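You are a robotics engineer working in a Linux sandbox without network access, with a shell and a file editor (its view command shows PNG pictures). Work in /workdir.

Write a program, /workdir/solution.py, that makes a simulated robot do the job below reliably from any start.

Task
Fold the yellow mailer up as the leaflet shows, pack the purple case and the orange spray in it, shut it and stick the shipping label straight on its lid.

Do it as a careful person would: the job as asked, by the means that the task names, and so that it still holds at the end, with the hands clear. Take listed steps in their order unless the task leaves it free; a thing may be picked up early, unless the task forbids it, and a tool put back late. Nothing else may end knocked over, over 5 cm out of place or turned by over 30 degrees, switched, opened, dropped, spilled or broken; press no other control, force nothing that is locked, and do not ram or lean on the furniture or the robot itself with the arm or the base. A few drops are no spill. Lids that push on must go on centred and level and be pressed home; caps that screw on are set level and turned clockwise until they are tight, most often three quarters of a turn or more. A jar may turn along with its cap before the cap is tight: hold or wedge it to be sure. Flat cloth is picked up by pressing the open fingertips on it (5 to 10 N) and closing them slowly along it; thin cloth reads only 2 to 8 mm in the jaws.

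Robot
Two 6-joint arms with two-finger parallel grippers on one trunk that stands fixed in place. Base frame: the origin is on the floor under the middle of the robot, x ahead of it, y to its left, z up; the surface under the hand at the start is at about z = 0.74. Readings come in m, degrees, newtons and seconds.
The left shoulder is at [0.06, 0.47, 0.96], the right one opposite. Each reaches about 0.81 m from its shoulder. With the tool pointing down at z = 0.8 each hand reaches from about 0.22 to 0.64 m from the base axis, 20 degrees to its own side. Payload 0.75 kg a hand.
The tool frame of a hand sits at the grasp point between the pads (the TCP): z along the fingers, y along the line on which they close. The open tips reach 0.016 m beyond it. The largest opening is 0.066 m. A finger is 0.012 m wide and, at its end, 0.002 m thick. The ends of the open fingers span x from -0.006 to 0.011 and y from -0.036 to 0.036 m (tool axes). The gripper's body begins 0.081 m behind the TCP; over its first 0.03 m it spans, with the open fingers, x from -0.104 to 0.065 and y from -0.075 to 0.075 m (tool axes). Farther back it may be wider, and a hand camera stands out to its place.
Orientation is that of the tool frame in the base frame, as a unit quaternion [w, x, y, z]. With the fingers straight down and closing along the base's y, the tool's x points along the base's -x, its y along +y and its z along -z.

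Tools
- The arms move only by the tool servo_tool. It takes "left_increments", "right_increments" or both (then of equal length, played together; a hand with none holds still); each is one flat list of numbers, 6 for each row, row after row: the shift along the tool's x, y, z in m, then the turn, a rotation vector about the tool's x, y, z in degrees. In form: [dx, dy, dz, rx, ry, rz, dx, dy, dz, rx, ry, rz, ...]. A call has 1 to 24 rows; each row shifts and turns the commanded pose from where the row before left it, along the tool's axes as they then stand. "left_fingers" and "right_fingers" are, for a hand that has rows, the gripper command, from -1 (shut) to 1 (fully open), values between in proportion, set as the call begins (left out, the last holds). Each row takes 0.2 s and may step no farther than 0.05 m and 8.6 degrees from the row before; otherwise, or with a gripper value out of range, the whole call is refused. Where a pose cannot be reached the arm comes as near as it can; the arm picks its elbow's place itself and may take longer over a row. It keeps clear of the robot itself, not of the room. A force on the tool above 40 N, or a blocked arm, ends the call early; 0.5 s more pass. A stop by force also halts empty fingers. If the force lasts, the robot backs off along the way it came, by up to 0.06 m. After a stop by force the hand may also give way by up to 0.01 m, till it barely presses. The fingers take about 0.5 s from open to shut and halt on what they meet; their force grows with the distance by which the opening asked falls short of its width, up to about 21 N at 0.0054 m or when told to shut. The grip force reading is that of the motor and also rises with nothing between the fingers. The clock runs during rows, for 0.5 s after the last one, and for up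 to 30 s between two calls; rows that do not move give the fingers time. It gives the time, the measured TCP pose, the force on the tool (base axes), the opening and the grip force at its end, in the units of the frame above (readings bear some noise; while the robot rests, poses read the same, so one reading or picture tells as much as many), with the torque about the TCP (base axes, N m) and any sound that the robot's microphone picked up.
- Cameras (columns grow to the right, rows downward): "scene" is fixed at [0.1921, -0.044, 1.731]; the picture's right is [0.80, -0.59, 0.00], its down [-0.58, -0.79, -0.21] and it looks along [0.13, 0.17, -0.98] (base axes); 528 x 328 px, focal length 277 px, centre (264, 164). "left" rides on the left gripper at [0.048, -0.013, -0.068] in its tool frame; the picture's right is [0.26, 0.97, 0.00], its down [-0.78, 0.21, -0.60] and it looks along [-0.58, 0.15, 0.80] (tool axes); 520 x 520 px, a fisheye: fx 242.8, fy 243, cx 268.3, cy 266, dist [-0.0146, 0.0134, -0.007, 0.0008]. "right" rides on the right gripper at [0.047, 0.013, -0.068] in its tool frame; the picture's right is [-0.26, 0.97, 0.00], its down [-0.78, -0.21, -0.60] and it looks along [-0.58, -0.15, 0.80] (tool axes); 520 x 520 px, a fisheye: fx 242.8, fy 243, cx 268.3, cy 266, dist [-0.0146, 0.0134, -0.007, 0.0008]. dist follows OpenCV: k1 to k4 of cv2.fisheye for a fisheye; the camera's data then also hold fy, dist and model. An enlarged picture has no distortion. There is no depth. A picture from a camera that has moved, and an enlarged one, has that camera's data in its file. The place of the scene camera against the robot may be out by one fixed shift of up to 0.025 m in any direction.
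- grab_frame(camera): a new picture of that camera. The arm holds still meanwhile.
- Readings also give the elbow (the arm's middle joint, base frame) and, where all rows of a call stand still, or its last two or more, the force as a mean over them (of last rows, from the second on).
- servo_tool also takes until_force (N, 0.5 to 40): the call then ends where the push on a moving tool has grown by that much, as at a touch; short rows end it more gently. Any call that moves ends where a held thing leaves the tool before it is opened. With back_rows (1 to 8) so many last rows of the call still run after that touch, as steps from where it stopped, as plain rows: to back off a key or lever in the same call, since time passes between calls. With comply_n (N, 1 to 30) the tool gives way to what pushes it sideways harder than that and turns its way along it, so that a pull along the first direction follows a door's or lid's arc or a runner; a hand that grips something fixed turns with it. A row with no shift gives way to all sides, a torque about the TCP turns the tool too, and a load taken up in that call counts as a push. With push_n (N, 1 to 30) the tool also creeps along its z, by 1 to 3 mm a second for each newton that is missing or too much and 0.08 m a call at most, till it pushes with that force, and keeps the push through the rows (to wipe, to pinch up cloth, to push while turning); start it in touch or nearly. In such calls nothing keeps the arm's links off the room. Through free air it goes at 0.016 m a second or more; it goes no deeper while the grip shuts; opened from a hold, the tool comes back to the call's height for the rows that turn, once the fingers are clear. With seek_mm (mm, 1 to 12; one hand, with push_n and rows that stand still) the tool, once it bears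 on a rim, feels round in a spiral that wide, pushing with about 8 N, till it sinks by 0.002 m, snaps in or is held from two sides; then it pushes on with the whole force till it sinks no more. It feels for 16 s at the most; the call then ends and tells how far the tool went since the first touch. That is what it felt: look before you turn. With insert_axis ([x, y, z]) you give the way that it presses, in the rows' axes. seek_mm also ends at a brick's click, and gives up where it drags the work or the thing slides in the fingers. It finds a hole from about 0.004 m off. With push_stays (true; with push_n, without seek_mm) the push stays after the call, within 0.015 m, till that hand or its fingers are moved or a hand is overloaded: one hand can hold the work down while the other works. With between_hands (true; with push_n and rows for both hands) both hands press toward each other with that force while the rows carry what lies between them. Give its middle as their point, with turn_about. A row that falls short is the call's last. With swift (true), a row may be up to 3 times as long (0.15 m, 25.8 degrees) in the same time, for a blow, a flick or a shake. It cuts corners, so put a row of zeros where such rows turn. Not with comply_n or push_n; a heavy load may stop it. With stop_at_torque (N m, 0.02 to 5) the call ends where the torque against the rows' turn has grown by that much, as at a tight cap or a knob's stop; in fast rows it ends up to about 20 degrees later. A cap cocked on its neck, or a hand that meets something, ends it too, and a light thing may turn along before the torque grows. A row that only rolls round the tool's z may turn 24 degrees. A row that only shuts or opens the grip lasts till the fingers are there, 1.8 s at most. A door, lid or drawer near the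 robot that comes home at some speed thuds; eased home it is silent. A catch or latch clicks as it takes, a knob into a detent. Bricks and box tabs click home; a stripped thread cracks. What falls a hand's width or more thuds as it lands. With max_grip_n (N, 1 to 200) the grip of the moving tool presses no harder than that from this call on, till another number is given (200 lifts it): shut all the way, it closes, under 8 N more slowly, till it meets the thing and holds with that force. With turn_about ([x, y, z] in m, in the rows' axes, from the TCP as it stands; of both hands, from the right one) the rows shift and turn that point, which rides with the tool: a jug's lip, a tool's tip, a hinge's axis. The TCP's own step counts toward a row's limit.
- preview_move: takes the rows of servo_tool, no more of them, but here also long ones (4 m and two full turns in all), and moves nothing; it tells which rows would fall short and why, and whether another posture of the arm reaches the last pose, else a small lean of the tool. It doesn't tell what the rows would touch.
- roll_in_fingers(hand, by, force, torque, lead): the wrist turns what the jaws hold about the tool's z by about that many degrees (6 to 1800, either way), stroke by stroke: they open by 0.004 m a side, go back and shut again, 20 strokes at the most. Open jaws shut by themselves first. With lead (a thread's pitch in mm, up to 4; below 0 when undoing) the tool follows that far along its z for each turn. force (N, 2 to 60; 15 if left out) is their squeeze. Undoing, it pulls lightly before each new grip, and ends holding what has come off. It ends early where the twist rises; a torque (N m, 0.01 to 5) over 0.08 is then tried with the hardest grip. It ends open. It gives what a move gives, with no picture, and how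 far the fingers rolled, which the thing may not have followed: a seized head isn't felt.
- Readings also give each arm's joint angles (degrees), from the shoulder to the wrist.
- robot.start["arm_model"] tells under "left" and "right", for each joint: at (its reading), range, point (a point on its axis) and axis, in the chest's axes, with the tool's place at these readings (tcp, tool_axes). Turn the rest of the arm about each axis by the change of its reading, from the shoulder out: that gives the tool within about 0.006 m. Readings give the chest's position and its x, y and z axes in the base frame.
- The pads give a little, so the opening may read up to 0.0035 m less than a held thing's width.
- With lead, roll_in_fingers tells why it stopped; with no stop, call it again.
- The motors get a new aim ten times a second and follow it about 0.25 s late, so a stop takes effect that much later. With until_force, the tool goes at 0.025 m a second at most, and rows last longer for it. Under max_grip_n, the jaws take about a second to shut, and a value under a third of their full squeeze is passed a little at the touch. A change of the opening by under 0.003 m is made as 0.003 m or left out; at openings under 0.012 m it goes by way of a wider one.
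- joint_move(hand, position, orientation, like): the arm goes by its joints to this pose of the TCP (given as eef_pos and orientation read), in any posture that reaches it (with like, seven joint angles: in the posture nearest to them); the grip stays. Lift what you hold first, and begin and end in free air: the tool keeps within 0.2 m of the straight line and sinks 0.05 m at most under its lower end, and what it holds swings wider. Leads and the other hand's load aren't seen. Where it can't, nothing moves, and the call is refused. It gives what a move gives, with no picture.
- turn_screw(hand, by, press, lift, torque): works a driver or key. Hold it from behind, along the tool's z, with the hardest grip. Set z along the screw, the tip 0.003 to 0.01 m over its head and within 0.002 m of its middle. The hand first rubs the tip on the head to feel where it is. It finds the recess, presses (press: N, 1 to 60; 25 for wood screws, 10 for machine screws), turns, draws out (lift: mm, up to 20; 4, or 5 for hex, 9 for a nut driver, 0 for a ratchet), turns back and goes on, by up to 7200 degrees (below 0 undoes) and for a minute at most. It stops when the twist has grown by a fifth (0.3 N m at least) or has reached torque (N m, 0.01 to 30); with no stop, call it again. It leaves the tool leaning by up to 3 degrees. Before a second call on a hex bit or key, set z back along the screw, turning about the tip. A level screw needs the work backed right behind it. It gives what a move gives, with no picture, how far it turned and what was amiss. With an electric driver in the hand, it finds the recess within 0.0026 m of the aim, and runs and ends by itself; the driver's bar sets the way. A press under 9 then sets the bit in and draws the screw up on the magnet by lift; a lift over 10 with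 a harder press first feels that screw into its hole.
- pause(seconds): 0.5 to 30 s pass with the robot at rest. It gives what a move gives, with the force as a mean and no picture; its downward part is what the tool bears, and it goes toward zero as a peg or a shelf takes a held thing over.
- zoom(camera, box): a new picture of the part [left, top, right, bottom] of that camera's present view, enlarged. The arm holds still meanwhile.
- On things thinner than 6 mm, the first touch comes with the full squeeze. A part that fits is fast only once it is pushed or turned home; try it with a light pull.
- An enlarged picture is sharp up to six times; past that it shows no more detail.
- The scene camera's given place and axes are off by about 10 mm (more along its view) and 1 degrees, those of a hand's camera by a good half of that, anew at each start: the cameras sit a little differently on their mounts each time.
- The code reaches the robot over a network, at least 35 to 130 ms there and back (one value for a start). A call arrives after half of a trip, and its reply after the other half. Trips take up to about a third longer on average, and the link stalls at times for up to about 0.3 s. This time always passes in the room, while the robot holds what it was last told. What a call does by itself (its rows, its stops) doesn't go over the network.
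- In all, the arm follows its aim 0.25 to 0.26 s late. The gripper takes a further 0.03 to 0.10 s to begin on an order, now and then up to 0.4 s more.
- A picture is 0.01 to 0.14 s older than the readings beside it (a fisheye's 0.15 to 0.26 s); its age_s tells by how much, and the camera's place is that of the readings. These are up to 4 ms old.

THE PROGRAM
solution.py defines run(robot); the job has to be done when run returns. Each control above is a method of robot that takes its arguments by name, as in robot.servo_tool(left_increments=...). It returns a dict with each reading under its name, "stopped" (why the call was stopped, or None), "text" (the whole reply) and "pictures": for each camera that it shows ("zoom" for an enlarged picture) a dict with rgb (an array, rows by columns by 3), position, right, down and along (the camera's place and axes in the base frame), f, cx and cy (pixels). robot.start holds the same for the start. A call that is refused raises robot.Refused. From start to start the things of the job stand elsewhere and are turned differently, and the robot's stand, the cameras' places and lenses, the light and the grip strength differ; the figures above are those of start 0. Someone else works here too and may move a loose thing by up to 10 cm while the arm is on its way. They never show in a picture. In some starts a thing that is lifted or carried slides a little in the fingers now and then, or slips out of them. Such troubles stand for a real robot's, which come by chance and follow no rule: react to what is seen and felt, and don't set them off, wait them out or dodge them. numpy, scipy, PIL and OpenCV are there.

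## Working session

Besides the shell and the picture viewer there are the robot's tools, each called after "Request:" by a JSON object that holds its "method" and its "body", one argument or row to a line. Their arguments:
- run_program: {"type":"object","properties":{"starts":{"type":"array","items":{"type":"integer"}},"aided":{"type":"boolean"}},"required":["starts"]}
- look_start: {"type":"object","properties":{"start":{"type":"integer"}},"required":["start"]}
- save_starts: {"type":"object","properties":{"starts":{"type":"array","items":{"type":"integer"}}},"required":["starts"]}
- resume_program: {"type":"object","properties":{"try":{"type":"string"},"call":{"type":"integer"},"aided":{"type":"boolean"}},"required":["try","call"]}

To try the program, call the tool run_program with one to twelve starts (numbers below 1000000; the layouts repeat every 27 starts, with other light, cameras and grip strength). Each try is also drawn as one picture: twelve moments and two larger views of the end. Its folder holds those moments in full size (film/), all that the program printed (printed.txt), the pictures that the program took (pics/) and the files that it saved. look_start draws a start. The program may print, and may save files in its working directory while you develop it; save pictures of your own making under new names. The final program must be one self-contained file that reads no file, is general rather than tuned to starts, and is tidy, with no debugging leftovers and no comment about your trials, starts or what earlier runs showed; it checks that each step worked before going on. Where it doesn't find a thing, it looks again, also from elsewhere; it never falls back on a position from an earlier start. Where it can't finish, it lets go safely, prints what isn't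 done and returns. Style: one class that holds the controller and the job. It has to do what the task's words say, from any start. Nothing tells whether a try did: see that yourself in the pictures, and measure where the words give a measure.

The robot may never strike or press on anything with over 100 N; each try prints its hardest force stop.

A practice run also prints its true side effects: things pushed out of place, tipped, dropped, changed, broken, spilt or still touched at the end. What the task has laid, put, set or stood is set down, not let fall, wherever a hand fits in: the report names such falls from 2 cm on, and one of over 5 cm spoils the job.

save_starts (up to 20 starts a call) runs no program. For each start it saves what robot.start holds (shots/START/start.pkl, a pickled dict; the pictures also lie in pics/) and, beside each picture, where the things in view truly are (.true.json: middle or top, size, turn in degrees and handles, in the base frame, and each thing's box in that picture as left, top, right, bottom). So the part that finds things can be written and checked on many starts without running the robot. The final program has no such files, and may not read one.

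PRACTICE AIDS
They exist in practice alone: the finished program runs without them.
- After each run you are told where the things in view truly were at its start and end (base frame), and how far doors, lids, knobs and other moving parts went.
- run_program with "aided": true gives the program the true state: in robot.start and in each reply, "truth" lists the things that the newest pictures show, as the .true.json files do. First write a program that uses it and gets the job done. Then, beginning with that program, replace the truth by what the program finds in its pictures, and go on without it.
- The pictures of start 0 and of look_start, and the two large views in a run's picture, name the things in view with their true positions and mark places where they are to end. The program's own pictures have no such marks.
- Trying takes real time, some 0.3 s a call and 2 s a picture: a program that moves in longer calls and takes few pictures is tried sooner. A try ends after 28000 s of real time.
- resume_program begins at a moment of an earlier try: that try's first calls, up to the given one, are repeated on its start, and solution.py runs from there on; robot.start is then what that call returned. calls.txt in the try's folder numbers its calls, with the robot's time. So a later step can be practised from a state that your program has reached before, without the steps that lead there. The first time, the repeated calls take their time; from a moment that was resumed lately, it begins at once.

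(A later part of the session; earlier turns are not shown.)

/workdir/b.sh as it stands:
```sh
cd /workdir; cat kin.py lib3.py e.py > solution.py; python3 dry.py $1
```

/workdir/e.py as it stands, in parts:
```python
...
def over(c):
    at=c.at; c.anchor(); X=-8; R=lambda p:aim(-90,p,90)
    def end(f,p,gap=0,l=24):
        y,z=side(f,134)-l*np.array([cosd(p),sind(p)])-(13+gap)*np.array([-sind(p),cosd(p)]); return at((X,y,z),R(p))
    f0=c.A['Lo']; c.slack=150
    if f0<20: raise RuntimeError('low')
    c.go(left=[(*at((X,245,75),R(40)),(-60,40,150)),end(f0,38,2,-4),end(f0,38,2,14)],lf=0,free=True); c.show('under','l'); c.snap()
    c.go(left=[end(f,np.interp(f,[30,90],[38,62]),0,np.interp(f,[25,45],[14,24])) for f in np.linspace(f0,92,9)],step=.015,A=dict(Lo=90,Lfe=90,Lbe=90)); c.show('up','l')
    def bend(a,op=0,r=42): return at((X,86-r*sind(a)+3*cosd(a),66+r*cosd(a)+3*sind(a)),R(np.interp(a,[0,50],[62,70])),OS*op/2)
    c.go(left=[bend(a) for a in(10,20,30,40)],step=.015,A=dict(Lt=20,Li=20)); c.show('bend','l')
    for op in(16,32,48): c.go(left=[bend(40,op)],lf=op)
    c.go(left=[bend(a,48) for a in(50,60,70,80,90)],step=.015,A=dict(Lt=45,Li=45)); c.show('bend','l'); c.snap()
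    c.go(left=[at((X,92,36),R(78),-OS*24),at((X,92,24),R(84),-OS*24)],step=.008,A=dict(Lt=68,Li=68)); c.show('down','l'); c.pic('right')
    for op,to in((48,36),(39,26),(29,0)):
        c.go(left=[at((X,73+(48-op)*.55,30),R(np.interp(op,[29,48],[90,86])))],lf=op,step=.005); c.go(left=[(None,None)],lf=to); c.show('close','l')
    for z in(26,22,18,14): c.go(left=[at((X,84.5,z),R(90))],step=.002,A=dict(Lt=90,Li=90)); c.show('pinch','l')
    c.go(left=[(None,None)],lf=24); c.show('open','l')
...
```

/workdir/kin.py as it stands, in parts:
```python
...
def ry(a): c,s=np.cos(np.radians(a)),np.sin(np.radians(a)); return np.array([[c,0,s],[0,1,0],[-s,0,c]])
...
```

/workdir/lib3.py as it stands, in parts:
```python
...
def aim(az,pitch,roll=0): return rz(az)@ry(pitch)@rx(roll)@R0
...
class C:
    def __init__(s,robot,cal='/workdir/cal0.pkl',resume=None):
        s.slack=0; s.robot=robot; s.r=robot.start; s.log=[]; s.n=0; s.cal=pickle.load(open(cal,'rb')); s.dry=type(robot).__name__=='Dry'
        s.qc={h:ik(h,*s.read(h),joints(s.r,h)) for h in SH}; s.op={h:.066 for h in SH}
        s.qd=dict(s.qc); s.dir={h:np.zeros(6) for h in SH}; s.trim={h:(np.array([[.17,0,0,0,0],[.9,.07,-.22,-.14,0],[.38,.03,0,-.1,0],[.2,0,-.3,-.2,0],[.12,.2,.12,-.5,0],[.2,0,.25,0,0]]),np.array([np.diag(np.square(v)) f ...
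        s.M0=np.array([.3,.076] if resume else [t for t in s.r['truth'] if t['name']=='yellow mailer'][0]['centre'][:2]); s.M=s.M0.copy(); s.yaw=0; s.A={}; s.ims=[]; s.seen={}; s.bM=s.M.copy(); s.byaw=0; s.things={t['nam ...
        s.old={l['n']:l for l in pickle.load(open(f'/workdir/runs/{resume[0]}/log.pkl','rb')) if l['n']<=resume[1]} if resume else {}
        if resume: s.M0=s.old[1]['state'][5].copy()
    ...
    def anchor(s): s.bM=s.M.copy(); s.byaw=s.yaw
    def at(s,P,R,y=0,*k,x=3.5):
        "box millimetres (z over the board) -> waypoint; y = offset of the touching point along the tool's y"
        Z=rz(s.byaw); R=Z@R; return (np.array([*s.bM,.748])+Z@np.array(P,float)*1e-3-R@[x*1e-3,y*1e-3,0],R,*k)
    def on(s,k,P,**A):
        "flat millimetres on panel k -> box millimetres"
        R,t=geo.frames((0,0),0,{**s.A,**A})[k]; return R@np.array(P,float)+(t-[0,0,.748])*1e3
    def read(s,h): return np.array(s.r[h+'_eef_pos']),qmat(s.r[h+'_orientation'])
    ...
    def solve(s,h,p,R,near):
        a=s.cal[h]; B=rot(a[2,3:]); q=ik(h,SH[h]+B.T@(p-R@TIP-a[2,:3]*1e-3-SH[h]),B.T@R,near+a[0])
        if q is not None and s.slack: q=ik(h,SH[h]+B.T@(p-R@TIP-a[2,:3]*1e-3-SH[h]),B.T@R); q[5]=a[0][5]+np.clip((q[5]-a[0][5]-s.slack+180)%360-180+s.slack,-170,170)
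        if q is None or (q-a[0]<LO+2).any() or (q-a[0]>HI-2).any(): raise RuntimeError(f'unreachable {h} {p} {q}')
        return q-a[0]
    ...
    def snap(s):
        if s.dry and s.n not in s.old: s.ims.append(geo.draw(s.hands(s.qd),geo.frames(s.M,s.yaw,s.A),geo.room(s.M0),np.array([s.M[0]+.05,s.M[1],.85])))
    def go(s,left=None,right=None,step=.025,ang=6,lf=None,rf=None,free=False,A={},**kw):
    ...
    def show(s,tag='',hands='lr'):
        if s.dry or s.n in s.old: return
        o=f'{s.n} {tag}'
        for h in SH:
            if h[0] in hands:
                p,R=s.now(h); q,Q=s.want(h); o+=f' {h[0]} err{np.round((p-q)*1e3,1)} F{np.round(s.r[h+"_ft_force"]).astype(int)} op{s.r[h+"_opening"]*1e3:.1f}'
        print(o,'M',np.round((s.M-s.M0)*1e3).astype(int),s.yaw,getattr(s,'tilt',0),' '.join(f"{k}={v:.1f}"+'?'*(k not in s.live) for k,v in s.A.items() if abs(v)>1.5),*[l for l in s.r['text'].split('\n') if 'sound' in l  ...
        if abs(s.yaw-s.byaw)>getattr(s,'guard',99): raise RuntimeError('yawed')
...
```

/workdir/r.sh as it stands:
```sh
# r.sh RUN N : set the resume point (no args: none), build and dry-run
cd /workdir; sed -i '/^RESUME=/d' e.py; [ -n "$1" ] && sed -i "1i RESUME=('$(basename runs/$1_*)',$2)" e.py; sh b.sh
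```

Request:
{"method": "resume_program", "body": {
  "try": "043_start0",
  "call": 112,
  "aided": true
}}

```text
start 0: the program ran to its end; ended at 306 s after 11 calls; force stops 0; side effects: order box is still touched; order box left inner is still touched; picture: runs/045_start0/film.png
truly, at the start (base frame, m): yellow mailer middle [0.3, 0.076, 0.749], turned -90.0 degrees; purple case middle [0.306, 0.376, 0.759], turned -174.0 degrees; yellow mailer inside top [0.304, 0.076, 0.751], turned -90.0 degrees; orange spray middle [0.539, 0.348, 0.765], turned -96.0 degrees; shipping label middle [0.41, -0.236, 0.823], turned -90.0 degrees; yellow mailer right back ear middle [0.389, -0.035, 0.749], turned to 0.0 degrees (shut 90.0, open 0.0); yellow mailer right outer wall middle [0.3, -0.044, 0.749], turned to 0.0 degrees (shut 90.0, open 0.0); yellow mailer right wall top middle [0.3, -0.079, 0.749], turned to -0.0 degrees (shut 90.0, open 0.0); yellow mailer right inner wall middle [0.3, -0.113, 0.749], turned to -0.0 degrees (shut 90.0, open 0.0); yellow mailer back wall middle [0.391, 0.076, 0.749], turned to -0.0 degrees (shut 90.0, open 0.0); packing board middle [0.392, 0.076, 0.744], turned -90.0 degrees; yellow mailer right lid wing middle [0.48, -0.024, 0.749], turned to 0.0 degrees (shut 90.0, open 0.0); yellow mailer right front ear middle [0.211, -0.035, 0.749], turned to -0.0 degrees (shut 90.0, open 0.0); yellow mailer lid middle [0.479, 0.076, 0.749], turned to 0.0 degrees (shut 90.0, open 0.0); yellow mailer front wall middle [0.21, 0.076, 0.749], turned to 0.0 degrees (shut 90.0, open 0.0); label feeder middle [0.453, -0.236, 0.785], turned -90.0 degrees
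truly, at the end (base frame, m): yellow mailer middle [0.393, 0.096, 0.749], turned -92.0 degrees; purple case middle [0.307, 0.376, 0.759], turned -174.0 degrees; yellow mailer inside top [0.397, 0.096, 0.751], turned -92.0 degrees; orange spray middle [0.54, 0.349, 0.765], turned -96.0 degrees; shipping label middle [0.411, -0.236, 0.823], turned -90.0 degrees; yellow mailer left outer wall middle [0.396, 0.184, 0.781], turned to 90.0 degrees (shut 90.0, open 0.0); yellow mailer left inner wall middle [0.396, 0.173, 0.786], turned to 117.3 degrees (shut 90.0, open 0.0); yellow mailer left front ear middle [0.361, 0.182, 0.782], turned to 89.6 degrees (shut 90.0, open 0.0); yellow mailer left wall top middle [0.396, 0.181, 0.815], turned to 52.3 degrees (shut 90.0, open 0.0); yellow mailer left back ear middle [0.434, 0.18, 0.783], turned to 89.6 degrees (shut 90.0, open 0.0); packing board middle [0.393, 0.076, 0.744], turned -90.0 degrees; yellow mailer right outer wall middle [0.389, -0.024, 0.75], turned to 0.2 degrees (shut 90.0, open 0.0); yellow mailer right front ear middle [0.324, -0.013, 0.779], turned to -8.8 degrees (shut 90.0, open 0.0); yellow mailer front wall middle [0.331, 0.098, 0.781], turned to 84.9 degrees (shut 90.0, open 0.0); yellow mailer right wall top middle [0.388, -0.059, 0.75], turned to 0.7 degrees (shut 90.0, open 0.0); yellow mailer right back ear middle [0.463, -0.016, 0.778], turned to -21.8 degrees (shut 90.0, open 0.0)
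truly, parts that move: yellow mailer right back ear turns from 90 (shut) to 0 (open) degrees: 0 at the start, -44.3 to 0 on the way, -21.8 at the end; yellow mailer right outer wall turns from 90 (shut) to 0 (open) degrees: 0 at the start, -0.1 to 0.5 on the way, 0.2 at the end; yellow mailer right wall top turns from 90 (shut) to 0 (open) degrees: -0 at the start, -0 to 1.8 on the way, 0.7 at the end; yellow mailer right inner wall turns from 90 (shut) to 0 (open) degrees: -0 at the start, -0 to -0 on the way, -0 at the end; yellow mailer back wall turns from 90 (shut) to 0 (open) degrees: -0 at the start, -0 to 152.1 on the way, 76.6 at the end; yellow mailer right lid wing turns from 90 (shut) to 0 (open) degrees: 0 at the start, -0.1 to 0 on the way, -0.1 at the end; yellow mailer right front ear turns from 90 (shut) to 0 (open) degrees: -0 at the start, -58.3 to 1.9 on the way, -8.8 at the end; yellow mailer lid turns from 90 (shut) to 0 (open) degrees: 0 at the start, -48.4 to 5.1 on the way, -21.9 at the end
114 close l err[ 0.5 -0.4  0.4] F[ 2 -2  0] op36.3 M [93 19] -2.0 0 Lbe=89.1 Rbe=-21.8 lid=-21.9? B=77.9 Lo=88.5 Lt=51.4 Li=92.4 F=84.9 Rfe=-8.7 Lfe=89.3
116 close l err[ 1.2 -0.1  2.6] F[-2  1  2] op27.4 M [93 19] -2.0 0 Lbe=89.3 Rbe=-21.8 lid=-21.9? B=78.5 Lo=89.0 Lt=47.9 Li=104.0 F=84.9 Rfe=-8.7 Lfe=89.4
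118 close l err[ 0.9 -1.8  1.9] F[-6  4  6] op19.5 M [93 20] -2.0 0 Lbe=89.4 Rbe=-21.8 lid=-21.9? B=79.0 Lo=89.5 Lt=48.1 Li=113.6 F=84.9 Rfe=-8.7 Lfe=89.5
119 pinch l err[ 1.3 -0.8  4.7] F[ 3 -2 16] op15.5 M [93 20] -2.0 0 Lbe=89.5 Rbe=-21.8 lid=-21.9? B=79.6 Lo=89.8 Lt=51.2 Li=116.8 F=84.9 Rfe=-8.7 Lfe=89.5
120 pinch l err[1.8 1.8 7.1] F[ 0  2 21] op9.2 M [93 20] -2.0 0 Lbe=90.1 Rbe=-21.8 lid=-21.9? B=80.2 Lo=90.4 Lt=55.2 Li=122.4 F=84.9 Rfe=-8.7 Lfe=90.0
121 pinch l err[ 2.3  2.  10.3] F[-5  4 22] op8.6 M [93 20] -2.0 0 Lbe=90.1 Rbe=-21.8 lid=-21.9? B=80.8 Lo=90.4 Lt=57.0 Li=121.7 F=84.9 Rfe=-8.8 Lfe=90.0
122 pinch l err[ 3.1  2.3 11.6] F[-6  8 25] op8.3 M [93 20] -2.0 0 Lbe=90.0 Rbe=-21.8 lid=-21.9? B=81.4 Lo=90.4 Lt=58.5 Li=121.0 F=84.9 Rfe=-8.8 Lfe=89.9
123 open l err[0.6 1.  0.6] F[-2  2  5] op24.4 M [93 20] -2.0 0 Lbe=89.6 Rbe=-21.8 lid=-21.9? B=81.4 Lo=90.0 Lt=52.3 Li=117.3 F=84.9 Rfe=-8.8 Lfe=89.6
```

```bash
cd /workdir; python3 - <<'E'
s=open('e.py').read()
a=s.index("    for z in(26,22,18,14):"); b=s.index("OS=1")
s=s[:a]+'''    G=aim(75,32); P=lambda z,y=85: at((42,y,z),G,x=3)
    c.go(right=[at((-12,-61,60),aim(86,55)),at((15,-20,100),aim(80,40)),P(84,50),P(80)],rf=0,free=True); c.snap(); c.show('at')
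    for z in(68,63,58,53,48,43): c.go(right=[P(z)],step=.002); c.show('press')
    c.go(right=[P(80)]); c.show('up')
    c.go(left=[(None,None)],lf=24); c.show('open','l')
'''+s[b:]
open('e.py','w').write(s)
E
sh r.sh 045 118 | tail -9
```

```text
REFUSED right [ 0.0006 -0.0005 -0.0014  0.0802  0.0766 14.1133]
121 J {'r': [55, 63, 48, 52, 21, 170]} | r.rail/lid=1 r.f/Lt=-1 r.f/Li=-1 r.f/Lbe=3 r.f/Lo=5
122 J {'r': [55, 64, 47, 53, 21, 170]} | r.f/Lbe=-0 r.f/Lo=2 r.rail/lid=-1 r.rail/B=4
123 J {'r': [55, 64, 47, 54, 21, 170]} | r.rail/B=1
124 J {'r': [55, 65, 47, 55, 21, 170]} | r.rail/B=-1
125 J {'r': [55, 66, 47, 56, 20, 170]} | 
126 J {'r': [55, 66, 47, 57, 20, 170]} | r.cam/lid=4 l.f/r rail=6
127 J {'r': [55, 62, 48, 50, 22, 170]} | r.f/Lt=-1 l.f/r f-=-3 l.rail/r f-=-11 l.rail/r mount=-8 l.body/r body=2 l.body/r f-=-11 l.wrist/r rail=-9 l.cam/r f-=-4 l.rail/r f+=-3 l.mount/r rail=5 l.cam/r f+=6
128 J {'l': [-41, 31, 100, -3, 49, 140]} | l.f/r f+=4 l.f/r f-=-11
```

View /workdir/tmp/a.png

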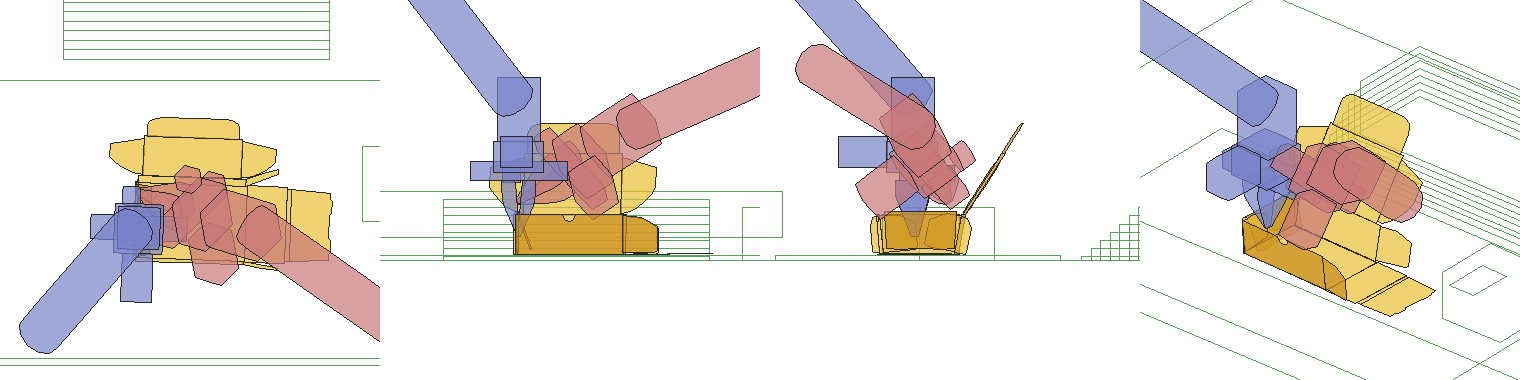

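```bash
cd /workdir; python3 - <<'E'
s=open('lib3.py').read()
s=s.replace("s.slack=0;","s.slack={};").replace("if q is not None and s.slack:","if q is not None and s.slack.get(h):").replace("-s.slack+180)%360-180+s.slack,","-s.slack[h]+180)%360-180+s.slack[h],")
open('lib3.py','w').write(s)
s=open('e.py').read()
s=s.replace("c.slack=150","c.slack['left']=150")
open('e.py','w').write(s)
E
sh r.sh 045 118 | tail -9
```

```text
119 J {'r': [55, 62, 48, 50, 22, -55]} dqr=11 | l.f/Lfe=-1 l.f/Lo=-1 l.f/Lt=-1 l.f/Li=-1 l.rail/r f+=-11 l.rail/r rail=-10 l.rail/r body=-10 l.body/r f+=-10 l.body/r f-=-1 l.wrist/r mount=-11 r.f/Li=5 l.f/r f+=-3 l.cam/r f+=-1 l.cam/r f-=2 l.mount/r rail=4 l.body/r rail=-6 l.body/r mount=2 l.body/r body=-1
120 J {'r': [55, 63, 48, 52, 21, -58]} | r.f/Lt=-1 r.f/Li=-1 r.rail/lid=1 l.body/r rail=-8 l.body/r mount=-3 r.f/Lbe=2 r.f/Lo=5 l.rail/r mount=3
121 J {'r': [55, 64, 47, 53, 21, -59]} | r.f/Lbe=-0 r.f/Lo=3 l.rail/r mount=-2 l.body/r mount=-6
122 J {'r': [55, 64, 47, 54, 21, -60]} | l.f/r rail=5 l.rail/r mount=-7
123 J {'r': [55, 65, 47, 55, 21, -61]} | l.rail/r mount=-10
124 J {'r': [55, 66, 47, 56, 20, -62]} | 
125 J {'r': [55, 66, 47, 57, 20, -63]} | 
126 J {'r': [55, 62, 48, 50, 22, -55]} | r.f/Lt=-1 l.f/r f+=-3 l.rail/r f+=-11 l.body/r f+=-10 l.body/r f-=-1 l.body/r rail=-6 l.cam/r f+=-1 l.cam/r f-=2 l.mount/r rail=4
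127 J {'l': [-41, 31, 100, -3, 49, 140]} | l.f/r f+=-10 l.f/r rail=6
```

View /workdir/tmp/a.png

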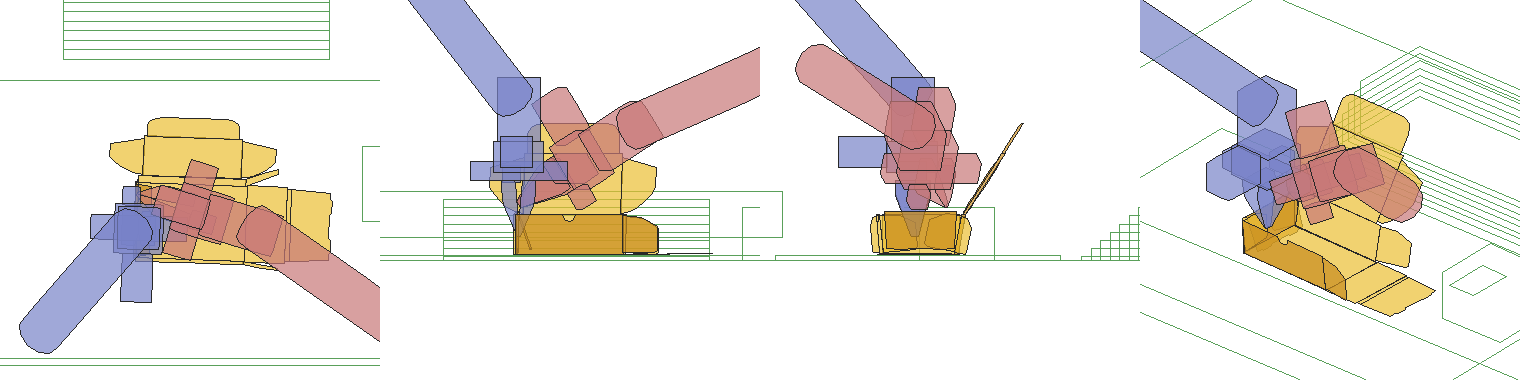

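```bash
cd /workdir; python3 - <<'E'
s=open('e.py').read()
a=s.index("    for op,to in((48,36)"); b=s.index("OS=1")
s=s[:a]+'''    B=c.A['B']
    def ear(b,d=0,e=-10):
        Q=ry(90-b)@aim(90+e,32); return at(c.on('Rbe',(95,-112,0),B=b,Rbe=e)-Q[:,2]*d,Q)
    c.go(right=[at((-12,-70,90),aim(86,60)),at((0,-150,110),aim(85,45)),ear(B,55,-15),ear(B,0,-15)],rf=40,free=True); c.show('at','r')
    c.go(right=[ear(B,0,-15)],rf=0)
    c.go(right=[ear(b,0,-15) for b in(84,88,93)],A=dict(B=90)); c.show('B'); c.snap()
    for op,to in((48,36),(39,26),(29,0)):
        c.go(left=[at((X,73+(48-op)*.55,30),R(np.interp(op,[29,48],[90,86])))],lf=op,step=.005); c.go(left=[(None,None)],lf=to); c.show('close','l')
    for z in(28,22,16,10): c.go(left=[at((X,84.5,z),R(90))],step=.002,A=dict(Lt=90,Li=90)); c.show('pinch','l')
    c.go(left=[(None,None)],lf=24); c.show('open','l')
'''+s[b:]
open('e.py','w').write(s)
E
sh r.sh 045 112 | tail -14 | grep -v '[0-9]\]} | $'
```

```text
113 J {'r': [36, 46, 89, 93, 38, -107]} dqr=13 | l.f/Li=-1 l.f/Lfe=4 l.f/Lo=1 r.cam/feeder=1 r.f/Rbe=-0
115 J {'r': [39, 43, 98, 119, 33, -142]} dqr=13 | 
117 J {'l': [-41, 30, 101, -7, 46, 143]} | l.f/Lfe=3 l.f/Lo=0
119 J {'l': [-41, 30, 100, -5, 47, 142]} | l.f/Lfe=3 l.f/Lo=0 l.f/Lt=5
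121 J {'l': [-41, 31, 100, -3, 49, 140]} | l.f/Lfe=-1 l.f/Lbe=4 l.f/Lo=-1 l.f/Lt=-1
```

```bash
cd /workdir; sed -i 's/Q=ry(90-b)@aim(90+e,32)/Q=ry(90-b)@aim(90+e,40)/' e.py; sh r.sh 045 112 | tail -14 | grep -v '[0-9]\]} | $' | head -3
```

```text
113 J {'r': [37, 46, 84, 72, 37, -86]} dqr=13 | l.f/Li=-1 l.f/Lfe=4 l.f/Lo=1 r.f/Rbe=0
115 J {'r': [40, 42, 95, 99, 25, -121]} dqr=14 | 
117 J {'l': [-41, 30, 101, -7, 46, 143]} | l.f/Lfe=3 l.f/Lo=0
```

Request:
{"method": "resume_program", "body": {
  "try": "045_start0",
  "call": 112,
  "aided": true
}}

```text
start 0: the program ran to its end; ended at 313 s after 14 calls; force stops 0; side effects: order box right back ear is still touched; order box left inner is still touched; picture: runs/046_start0/film.png
truly, at the start (base frame, m): yellow mailer middle [0.3, 0.076, 0.749], turned -90.0 degrees; purple case middle [0.306, 0.376, 0.759], turned -174.0 degrees; yellow mailer inside top [0.304, 0.076, 0.751], turned -90.0 degrees; orange spray middle [0.539, 0.348, 0.765], turned -96.0 degrees; shipping label middle [0.41, -0.236, 0.823], turned -90.0 degrees; yellow mailer right back ear middle [0.389, -0.035, 0.749], turned to 0.0 degrees (shut 90.0, open 0.0); yellow mailer right outer wall middle [0.3, -0.044, 0.749], turned to 0.0 degrees (shut 90.0, open 0.0); yellow mailer right wall top middle [0.3, -0.079, 0.749], turned to -0.0 degrees (shut 90.0, open 0.0); yellow mailer right inner wall middle [0.3, -0.113, 0.749], turned to -0.0 degrees (shut 90.0, open 0.0); yellow mailer back wall middle [0.391, 0.076, 0.749], turned to -0.0 degrees (shut 90.0, open 0.0); packing board middle [0.392, 0.076, 0.744], turned -90.0 degrees; yellow mailer right lid wing middle [0.48, -0.024, 0.749], turned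 to 0.0 degrees (shut 90.0, open 0.0); yellow mailer right front ear middle [0.211, -0.035, 0.749], turned to -0.0 degrees (shut 90.0, open 0.0); yellow mailer lid middle [0.479, 0.076, 0.749], turned to 0.0 degrees (shut 90.0, open 0.0); yellow mailer front wall middle [0.21, 0.076, 0.749], turned to 0.0 degrees (shut 90.0, open 0.0); label feeder middle [0.453, -0.236, 0.785], turned -90.0 degrees
truly, at the end (base frame, m): yellow mailer middle [0.406, 0.094, 0.75], turned -95.0 degrees; purple case middle [0.307, 0.376, 0.759], turned -174.0 degrees; yellow mailer inside top [0.41, 0.094, 0.752], turned -95.0 degrees; orange spray middle [0.54, 0.349, 0.765], turned -96.0 degrees; shipping label middle [0.411, -0.236, 0.823], turned -90.0 degrees; yellow mailer left front ear middle [0.377, 0.182, 0.782], turned to 89.5 degrees (shut 90.0, open 0.0); yellow mailer right back ear middle [0.449, -0.02, 0.781], turned to 12.5 degrees (shut 90.0, open 0.0); yellow mailer left outer wall middle [0.413, 0.183, 0.781], turned to 89.7 degrees (shut 90.0, open 0.0); yellow mailer left inner wall middle [0.412, 0.172, 0.786], turned to 112.1 degrees (shut 90.0, open 0.0); yellow mailer left wall top middle [0.412, 0.18, 0.815], turned to 58.9 degrees (shut 90.0, open 0.0); yellow mailer left back ear middle [0.444, 0.177, 0.779], turned to 89.5 degrees (shut 90.0, open 0.0); yellow mailer right outer wall middle [0.396, -0.025, 0.751], turned to 0.4 degrees (shut 90.0, open 0.0); yellow mailer right lid wing middle [0.477, -0.011, 0.867], turned to -0.1 degrees (shut 90.0, open 0.0); yellow mailer right wall top middle [0.393, -0.06, 0.752], turned to 0.7 degrees (shut 90.0, open 0.0); yellow mailer front wall middle [0.344, 0.099, 0.781], turned to 84.6 degrees (shut 90.0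, open 0.0); yellow mailer right inner wall middle [0.391, -0.094, 0.752], turned to -0.0 degrees (shut 90.0, open 0.0)
truly, parts that move: yellow mailer right back ear turns from 90 (shut) to 0 (open) degrees: 0 at the start, -21.8 to 14.2 on the way, 12.5 at the end; yellow mailer right outer wall turns from 90 (shut) to 0 (open) degrees: 0 at the start, 0 to 1.1 on the way, 0.4 at the end; yellow mailer right wall top turns from 90 (shut) to 0 (open) degrees: -0 at the start, -0 to 0.8 on the way, 0.7 at the end; yellow mailer right inner wall turns from 90 (shut) to 0 (open) degrees: -0 at the start, -0 to -0 on the way, -0 at the end; yellow mailer back wall turns from 90 (shut) to 0 (open) degrees: -0 at the start, -0 to 77.7 on the way, 77.7 at the end; yellow mailer right lid wing turns from 90 (shut) to 0 (open) degrees: 0 at the start, -0.1 to 0 on the way, -0.1 at the end; yellow mailer right front ear turns from 90 (shut) to 0 (open) degrees: -0 at the start, -8.7 to -0 on the way, -8.7 at the end; yellow mailer lid turns from 90 (shut) to 0 (open) degrees: 0 at the start, 0 to 0 on the way, 0 at the end
113 at r err[ 0.6  0.9 -0.3] F[-10  -9   5] op40.3 M [91 19] -2.0 0 Lbe=89.0 Rbe=-21.5 lid=-21.9? B=77.7 Lo=88.0 Lt=54.1 Li=82.1 F=84.9 Rfe=-8.7? Lfe=89.5?
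115 B l err[ 1.2  1.2 -1.3] F[0 1 3] op48.8 r err[-1.5  1.5 -0.6] F[11  9 -7] op2.0 M [101  18] -2.0 0 Lbe=89.3 Rbe=13.9 lid=-21.9? B=91.1 Lo=85.8 Lt=52.4 Li=86.9 F=84.9 Rfe=-8.7? Lfe=89.5?
117 close l err[ 1.3  1.5 -0.4] F[-2  1 -6] op34.7 M [103  18] -3.0 0 Lbe=89.4 Rbe=13.8 lid=-21.9? B=91.1 Lo=87.2 Lt=54.0 Li=92.9 F=84.9 Rfe=-8.7? Lfe=89.5?
119 close l err[0.6 1.7 1.2] F[-4  5  0] op25.1 M [104  19] -4.0 0 Lbe=89.5 Rbe=13.3 lid=-21.9? B=91.7 Lo=88.6 Lt=56.3 Li=100.8 F=84.9 Rfe=-8.7? Lfe=89.5?
121 close l err[0.8 1.4 0.3] F[-3  4  5] op8.6 M [106  16] -3.0 0 Lbe=89.7 Rbe=14.0 lid=-21.9? B=91.7 Lo=90.2 Lt=65.1 Li=114.8 F=84.6 Rfe=-8.7? Lfe=89.5?
122 pinch l err[0.9 0.2 2.2] F[-1  1  9] op8.3 M [106  16] -4.0 0 Lbe=89.7 Rbe=14.1 lid=-21.9? B=91.7 Lo=90.2 Lt=65.0 Li=114.8 F=84.6 Rfe=-8.7? Lfe=89.5?
123 pinch l err[ 1.5 -0.1  7.4] F[ 0  1 20] op8.6 M [106  16] -4.0 0 Lbe=89.8 Rbe=14.2 lid=-21.9? B=91.2 Lo=90.3 Lt=64.8 Li=115.0 F=84.6 Rfe=-8.7? Lfe=89.5?
124 pinch l err[ 2.3 -0.3 11.6] F[-5  4 24] op8.6 M [106  16] -4.0 0 Lbe=89.9 Rbe=14.2 lid=-21.9? B=91.2 Lo=90.3 Lt=64.8 Li=115.0 F=84.6 Rfe=-8.7? Lfe=89.5?
125 pinch l err[ 3.7 -0.7 13.8] F[-6  6 24] op8.6 M [106  16] -4.0 0 Lbe=89.9 Rbe=14.2 lid=-21.9? B=91.2 Lo=90.3 Lt=64.8 Li=115.0 F=84.6 Rfe=-8.7? Lfe=89.5?
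126 open l err[2.1 0.6 0.5] F[0 0 4] op23.8 M [106  18] -5.0 0 Lbe=89.5 Rbe=12.5 lid=-21.9? B=91.8 Lo=89.7 Lt=58.9 Li=112.1 F=84.6 Rfe=-8.7? Lfe=89.5?
```

```bash
cd /workdir; python3 - <<'E'
s=open('e.py').read()
b=s.index("OS=1")
s=s[:b]+'''    c.anchor(); c.go(left=[at((X,84.5,z),R(90)) for z in(30,55)],step=.005); c.show('high','l')
    c.go(left=[(None,None)]*4,lf=0,max_grip_n=11); c.show('grip','l')
    for z in(50,46,42,38,34): c.go(left=[at((X,84.5,z),R(90))],step=.002); c.show('pinch','l')
    c.go(left=[(None,None)],lf=24); c.show('open','l')
'''+s[b:]
open('e.py','w').write(s)
E
sh r.sh 046 126 | tail -4 | grep -v '[0-9]\]} | $' | head -3
```

```text
(no output)
```

Request:
{"method": "resume_program", "body": {
  "try": "046_start0",
  "call": 126,
  "aided": true
}}

```text
start 0: the program ran to its end; ended at 316 s after 1 calls; force stops 0; side effects: order box right back ear is still touched; order box left side is still touched; order box left inner is still touched; picture: runs/047_start0/film.png
truly, at the start (base frame, m): yellow mailer middle [0.3, 0.076, 0.749], turned -90.0 degrees; purple case middle [0.306, 0.376, 0.759], turned -174.0 degrees; yellow mailer inside top [0.304, 0.076, 0.751], turned -90.0 degrees; orange spray middle [0.539, 0.348, 0.765], turned -96.0 degrees; shipping label middle [0.41, -0.236, 0.823], turned -90.0 degrees; yellow mailer right back ear middle [0.389, -0.035, 0.749], turned to 0.0 degrees (shut 90.0, open 0.0); yellow mailer right outer wall middle [0.3, -0.044, 0.749], turned to 0.0 degrees (shut 90.0, open 0.0); yellow mailer right wall top middle [0.3, -0.079, 0.749], turned to -0.0 degrees (shut 90.0, open 0.0); yellow mailer right inner wall middle [0.3, -0.113, 0.749], turned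 to -0.0 degrees (shut 90.0, open 0.0); yellow mailer back wall middle [0.391, 0.076, 0.749], turned to -0.0 degrees (shut 90.0, open 0.0); packing board middle [0.392, 0.076, 0.744], turned -90.0 degrees; yellow mailer right lid wing middle [0.48, -0.024, 0.749], turned to 0.0 degrees (shut 90.0, open 0.0); yellow mailer right front ear middle [0.211, -0.035, 0.749], turned to -0.0 degrees (shut 90.0, open 0.0); yellow mailer lid middle [0.479, 0.076, 0.749], turned to 0.0 degrees (shut 90.0, open 0.0); yellow mailer front wall middle [0.21, 0.076, 0.749], turned to 0.0 degrees (shut 90.0, open 0.0); label feeder middle [0.453, -0.236, 0.785], turned -90.0 degrees
truly, at the end (base frame, m): yellow mailer middle [0.417, 0.102, 0.76], turned -101.0 degrees; purple case middle [0.307, 0.376, 0.759], turned -174.0 degrees; yellow mailer inside top [0.421, 0.101, 0.761], turned -101.0 degrees; orange spray middle [0.54, 0.349, 0.765], turned -96.0 degrees; shipping label middle [0.411, -0.236, 0.823], turned -90.0 degrees; yellow mailer left front ear middle [0.397, 0.19, 0.798], turned to 89.3 degrees (shut 90.0, open 0.0); yellow mailer right back ear middle [0.45, -0.019, 0.782], turned to 5.9 degrees (shut 90.0, open 0.0); yellow mailer left inner wall middle [0.43, 0.17, 0.804], turned to 105.9 degrees (shut 90.0, open 0.0); yellow mailer left wall top middle [0.432, 0.183, 0.831], turned to 51.0 degrees (shut 90.0, open 0.0); yellow mailer left outer wall middle [0.433, 0.187, 0.798], turned to 88.5 degrees (shut 90.0, open 0.0); yellow mailer left back ear middle [0.464, 0.177, 0.795], turned to 89.5 degrees (shut 90.0, open 0.0); yellow mailer right outer wall middle [0.394, -0.016, 0.752], turned to 1.9 degrees (shut 90.0, open 0.0); yellow mailer right lid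 wing middle [0.474, -0.02, 0.869], turned to -0.1 degrees (shut 90.0, open 0.0); yellow mailer right wall top middle [0.388, -0.05, 0.751], turned to 0.8 degrees (shut 90.0, open 0.0); yellow mailer front wall middle [0.356, 0.112, 0.79], turned to 84.6 degrees (shut 90.0, open 0.0); yellow mailer right inner wall middle [0.381, -0.083, 0.75], turned to 0.5 degrees (shut 90.0, open 0.0)
truly, parts that move: yellow mailer right back ear turns from 90 (shut) to 0 (open) degrees: 0 at the start, -21.8 to 14.2 on the way, 5.9 at the end; yellow mailer right outer wall turns from 90 (shut) to 0 (open) degrees: 0 at the start, 0 to 1.9 on the way, 1.9 at the end; yellow mailer right wall top turns from 90 (shut) to 0 (open) degrees: -0 at the start, -0 to 0.8 on the way, 0.8 at the end; yellow mailer right inner wall turns from 90 (shut) to 0 (open) degrees: -0 at the start, -0 to 0.5 on the way, 0.5 at the end; yellow mailer back wall turns from 90 (shut) to 0 (open) degrees: -0 at the start, -0 to 91.4 on the way, 91.4 at the end; yellow mailer right lid wing turns from 90 (shut) to 0 (open) degrees: 0 at the start, -0.1 to 0 on the way, -0.1 at the end; yellow mailer right front ear turns from 90 (shut) to 0 (open) degrees: -0 at the start, -8.7 to -0 on the way, -8.7 at the end; yellow mailer lid turns from 90 (shut) to 0 (open) degrees: 0 at the start, 0 to 0 on the way, 0 at the end
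127 high l err[ 0.5  3.4 -3.3] F[-2  1 -8] op24.4 M [117  26] -11.0 4 Lbe=89.5 Rbe=5.9 lid=-21.9? B=91.4 Ro=1.9 Lo=88.5 Lt=51.0 Li=105.9 F=84.6 Rfe=-8.7? Lfe=89.5?
ERR yawed
```

```bash
cd /workdir; python3 - <<'E'
s=open('e.py').read()
a=s.index("    for op,to in((48,36)"); b=s.index("OS=1")
s=s[:a]+'''    c.guard=12; c.anchor()
    for op,to in((48,36),(39,26),(29,0)):
        c.go(left=[at((0,71+(48-op)*.65,np.interp(op,[29,48],[50,44])),R(np.interp(op,[29,48],[90,86])))],lf=op,step=.005); c.go(left=[(None,None)]*4,lf=to,max_grip_n=12); c.show('close','l'); c.anchor()
    for z in(48,44,40,36,32): c.go(left=[at((0,84.5,z),R(90))],step=.002,A=dict(Lt=90,Li=90)); c.show('pinch','l')
    c.go(left=[(None,None)],lf=24); c.show('open','l')
'''+s[b:]
open('e.py','w').write(s)
E
sh r.sh 046 115 | tail -12 | grep -v '[0-9]\]} | $' | head -3
```

```text
116 J {'l': [-39, 31, 97, -7, 50, 144]} | l.f/Li=3 l.f/Lfe=5 l.f/Lo=1 l.f/Lt=5 r.f/Rbe=-1
117 J {'l': [-39, 31, 97, -7, 50, 144]} | l.f/Lfe=2 l.f/Lbe=2 l.f/Lo=-1 l.f/Lt=-1
119 J {'l': [-39, 30, 96, -5, 51, 143]} | l.f/Li=-0 l.f/Lfe=3 l.f/Lbe=3 l.f/Lt=-1
```

Request:
{"method": "resume_program", "body": {
  "try": "046_start0",
  "call": 115,
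  "aided": true
}}

```text
start 0: the program ran to its end; ended at 321 s after 13 calls; force stops 0; side effects: order box right back ear is still touched; order box left side is still touched; order box left inner is still touched; picture: runs/048_start0/film.png
truly, at the start (base frame, m): yellow mailer middle [0.3, 0.076, 0.749], turned -90.0 degrees; purple case middle [0.306, 0.376, 0.759], turned -174.0 degrees; yellow mailer inside top [0.304, 0.076, 0.751], turned -90.0 degrees; orange spray middle [0.539, 0.348, 0.765], turned -96.0 degrees; shipping label middle [0.41, -0.236, 0.823], turned -90.0 degrees; yellow mailer right back ear middle [0.389, -0.035, 0.749], turned to 0.0 degrees (shut 90.0, open 0.0); yellow mailer right outer wall middle [0.3, -0.044, 0.749], turned to 0.0 degrees (shut 90.0, open 0.0); yellow mailer right wall top middle [0.3, -0.079, 0.749], turned to -0.0 degrees (shut 90.0, open 0.0); yellow mailer right inner wall middle [0.3, -0.113, 0.749], turned to -0.0 degrees (shut 90.0, open 0.0); yellow mailer back wall middle [0.391, 0.076, 0.749], turned to -0.0 degrees (shut 90.0, open 0.0); packing board middle [0.392, 0.076, 0.744], turned -90.0 degrees; yellow mailer right lid wing middle [0.48, -0.024, 0.749], turned to 0.0 degrees (shut 90.0, open 0.0); yellow mailer right front ear middle [0.211, -0.035, 0.749], turned to -0.0 degrees (shut 90.0, open 0.0); yellow mailer lid middle [0.479, 0.076, 0.749], turned to 0.0 degrees (shut 90.0, open 0.0); yellow mailer front wall middle [0.21, 0.076, 0.749], turned to 0.0 degrees (shut 90.0, open 0.0); label feeder middle [0.453, -0.236, 0.785], turned -90.0 degrees
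truly, at the end (base frame, m): yellow mailer middle [0.435, 0.102, 0.75], turned -111.0 degrees; purple case middle [0.307, 0.376, 0.759], turned -174.0 degrees; yellow mailer inside top [0.439, 0.1, 0.752], turned -111.0 degrees; orange spray middle [0.54, 0.349, 0.765], turned -96.0 degrees; yellow mailer left inner wall middle [0.461, 0.169, 0.789], turned to 106.8 degrees (shut 90.0, open 0.0); yellow mailer right back ear middle [0.451, -0.023, 0.781], turned to -3.3 degrees (shut 90.0, open 0.0); yellow mailer left wall top middle [0.466, 0.184, 0.815], turned to 49.6 degrees (shut 90.0, open 0.0); yellow mailer left outer wall middle [0.467, 0.185, 0.781], turned to 88.5 degrees (shut 90.0, open 0.0); yellow mailer left front ear middle [0.432, 0.194, 0.782], turned to 89.3 degrees (shut 90.0, open 0.0); yellow mailer left back ear middle [0.495, 0.17, 0.779], turned to 89.5 degrees (shut 90.0, open 0.0); yellow mailer right lid wing middle [0.473, -0.02, 0.868], turned to -0.1 degrees (shut 90.0, open 0.0); yellow mailer right outer wall middle [0.392, -0.01, 0.751], turned to 0.7 degrees (shut 90.0, open 0.0); yellow mailer right wall top middle [0.379, -0.043, 0.752], turned to 0.7 degrees (shut 90.0, open 0.0); yellow mailer front wall middle [0.377, 0.124, 0.781], turned to 84.9 degrees (shut 90.0, open 0.0); yellow mailer right inner wall middle [0.367, -0.075, 0.753], turned to -0.0 degrees (shut 90.0, open 0.0); yellow mailer back wall middle [0.489, 0.081, 0.782], turned to 91.4 degrees (shut 90.0, open 0.0)
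truly, parts that move: yellow mailer right back ear turns from 90 (shut) to 0 (open) degrees: 0 at the start, -21.8 to 13.9 on the way, -3.3 at the end; yellow mailer right outer wall turns from 90 (shut) to 0 (open) degrees: 0 at the start, 0 to 1.1 on the way, 0.7 at the end; yellow mailer right wall top turns from 90 (shut) to 0 (open) degrees: -0 at the start, -0 to 0.8 on the way, 0.7 at the end; yellow mailer right inner wall turns from 90 (shut) to 0 (open) degrees: -0 at the start, -0 to -0 on the way, -0 at the end; yellow mailer back wall turns from 90 (shut) to 0 (open) degrees: -0 at the start, -0 to 91.5 on the way, 91.4 at the end; yellow mailer right lid wing turns from 90 (shut) to 0 (open) degrees: 0 at the start, -0.1 to 0 on the way, -0.1 at the end; yellow mailer right front ear turns from 90 (shut) to 0 (open) degrees: -0 at the start, -8.7 to -0 on the way, -8.7 at the end; yellow mailer lid turns from 90 (shut) to 0 (open) degrees: 0 at the start, 0 to 0 on the way, 0 at the end
117 close l err[ 1.2  4.5 -2.8] F[-10   8   1] op35.0 M [110  20] -7.0 0 Lbe=89.6 Rbe=10.9 lid=-21.9? B=91.4 Lo=89.9 Lt=50.9 Li=86.8 F=84.9 Rfe=-8.7? Lfe=89.5?
119 STOP l err[ 2.3  5.1 -1.1] F[-5  3  0] op25.1 r err[ 1.  -1.4 -0.2] F[0 0 1] op2.0 M [119  23] -12.0 0 Lbe=89.6 Rbe=6.0 lid=-21.9? B=91.4 Lo=90.0 Lt=54.4 Li=92.5 F=84.9 Rfe=-8.7? Lfe=89.5?
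STOP stopped in row 2 (left hand): the held thing left the tool; the commanded pose is now the measured one
120 close l err[ 1.8  4.1 -1.3] F[-6  7  1] op25.1 M [119  22] -11.0 0 Lbe=89.6 Rbe=6.2 lid=-21.9? B=91.4 Lo=90.0 Lt=54.4 Li=92.3 F=84.9 Rfe=-8.7? Lfe=89.5?
122 close l err[0.9 3.8 1.6] F[-3  6  3] op9.2 M [128  23] -15.0 1 Lbe=90.0 Rbe=3.0 lid=-21.9? B=92.1 Lo=90.4 Lt=58.1 Li=120.4 F=84.9 Rfe=-8.7? Lfe=89.5?
123 pinch l err[-1.4  3.   1.3] F[-11  10   2] op9.2 M [135  23] -19.0 1 Lbe=90.0 lid=-21.9? B=91.8 Lo=90.4 Lt=58.9 Li=120.1 F=84.9 Rfe=-8.7? Lfe=89.5?
124 pinch l err[0.1 3.  4.3] F[-6  6  6] op9.2 M [135  23] -19.0 0 Lbe=90.0 lid=-21.9? B=91.8 Lo=90.4 Lt=59.3 Li=119.9 F=84.9 Rfe=-8.7? Lfe=89.5?
125 pinch l err[1.6 2.4 7.5] F[-2  2 13] op9.2 M [136  22] -19.0 0 Lbe=90.0 lid=-21.9? B=91.3 Lo=90.4 Lt=59.6 Li=119.8 F=84.9 Rfe=-8.7? Lfe=89.5?
126 pinch l err[ 2.6  2.2 10.2] F[-2  3 16] op9.2 M [136  22] -19.0 0 Lbe=90.0 lid=-21.9? B=91.3 Lo=90.4 Lt=60.2 Li=119.4 F=84.9 Rfe=-8.7? Lfe=89.5?
127 pinch l err[ 3.4  1.7 11.9] F[-1  2 15] op9.2 M [136  22] -20.0 0 Lbe=90.0 lid=-21.9? B=91.3 Lo=90.4 Lt=60.4 Li=119.2 F=84.9 Rfe=-8.7? Lfe=89.5?
128 open l err[ 1.8 -0.1  4.8] F[ 3 -2  5] op24.4 M [135  26] -21.0 0 Lbe=89.5 Rbe=-3.3 lid=-21.9? B=91.4 Lo=88.5 Lt=49.6 Li=106.8 F=84.9 Rfe=-8.7? Lfe=89.5?
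```

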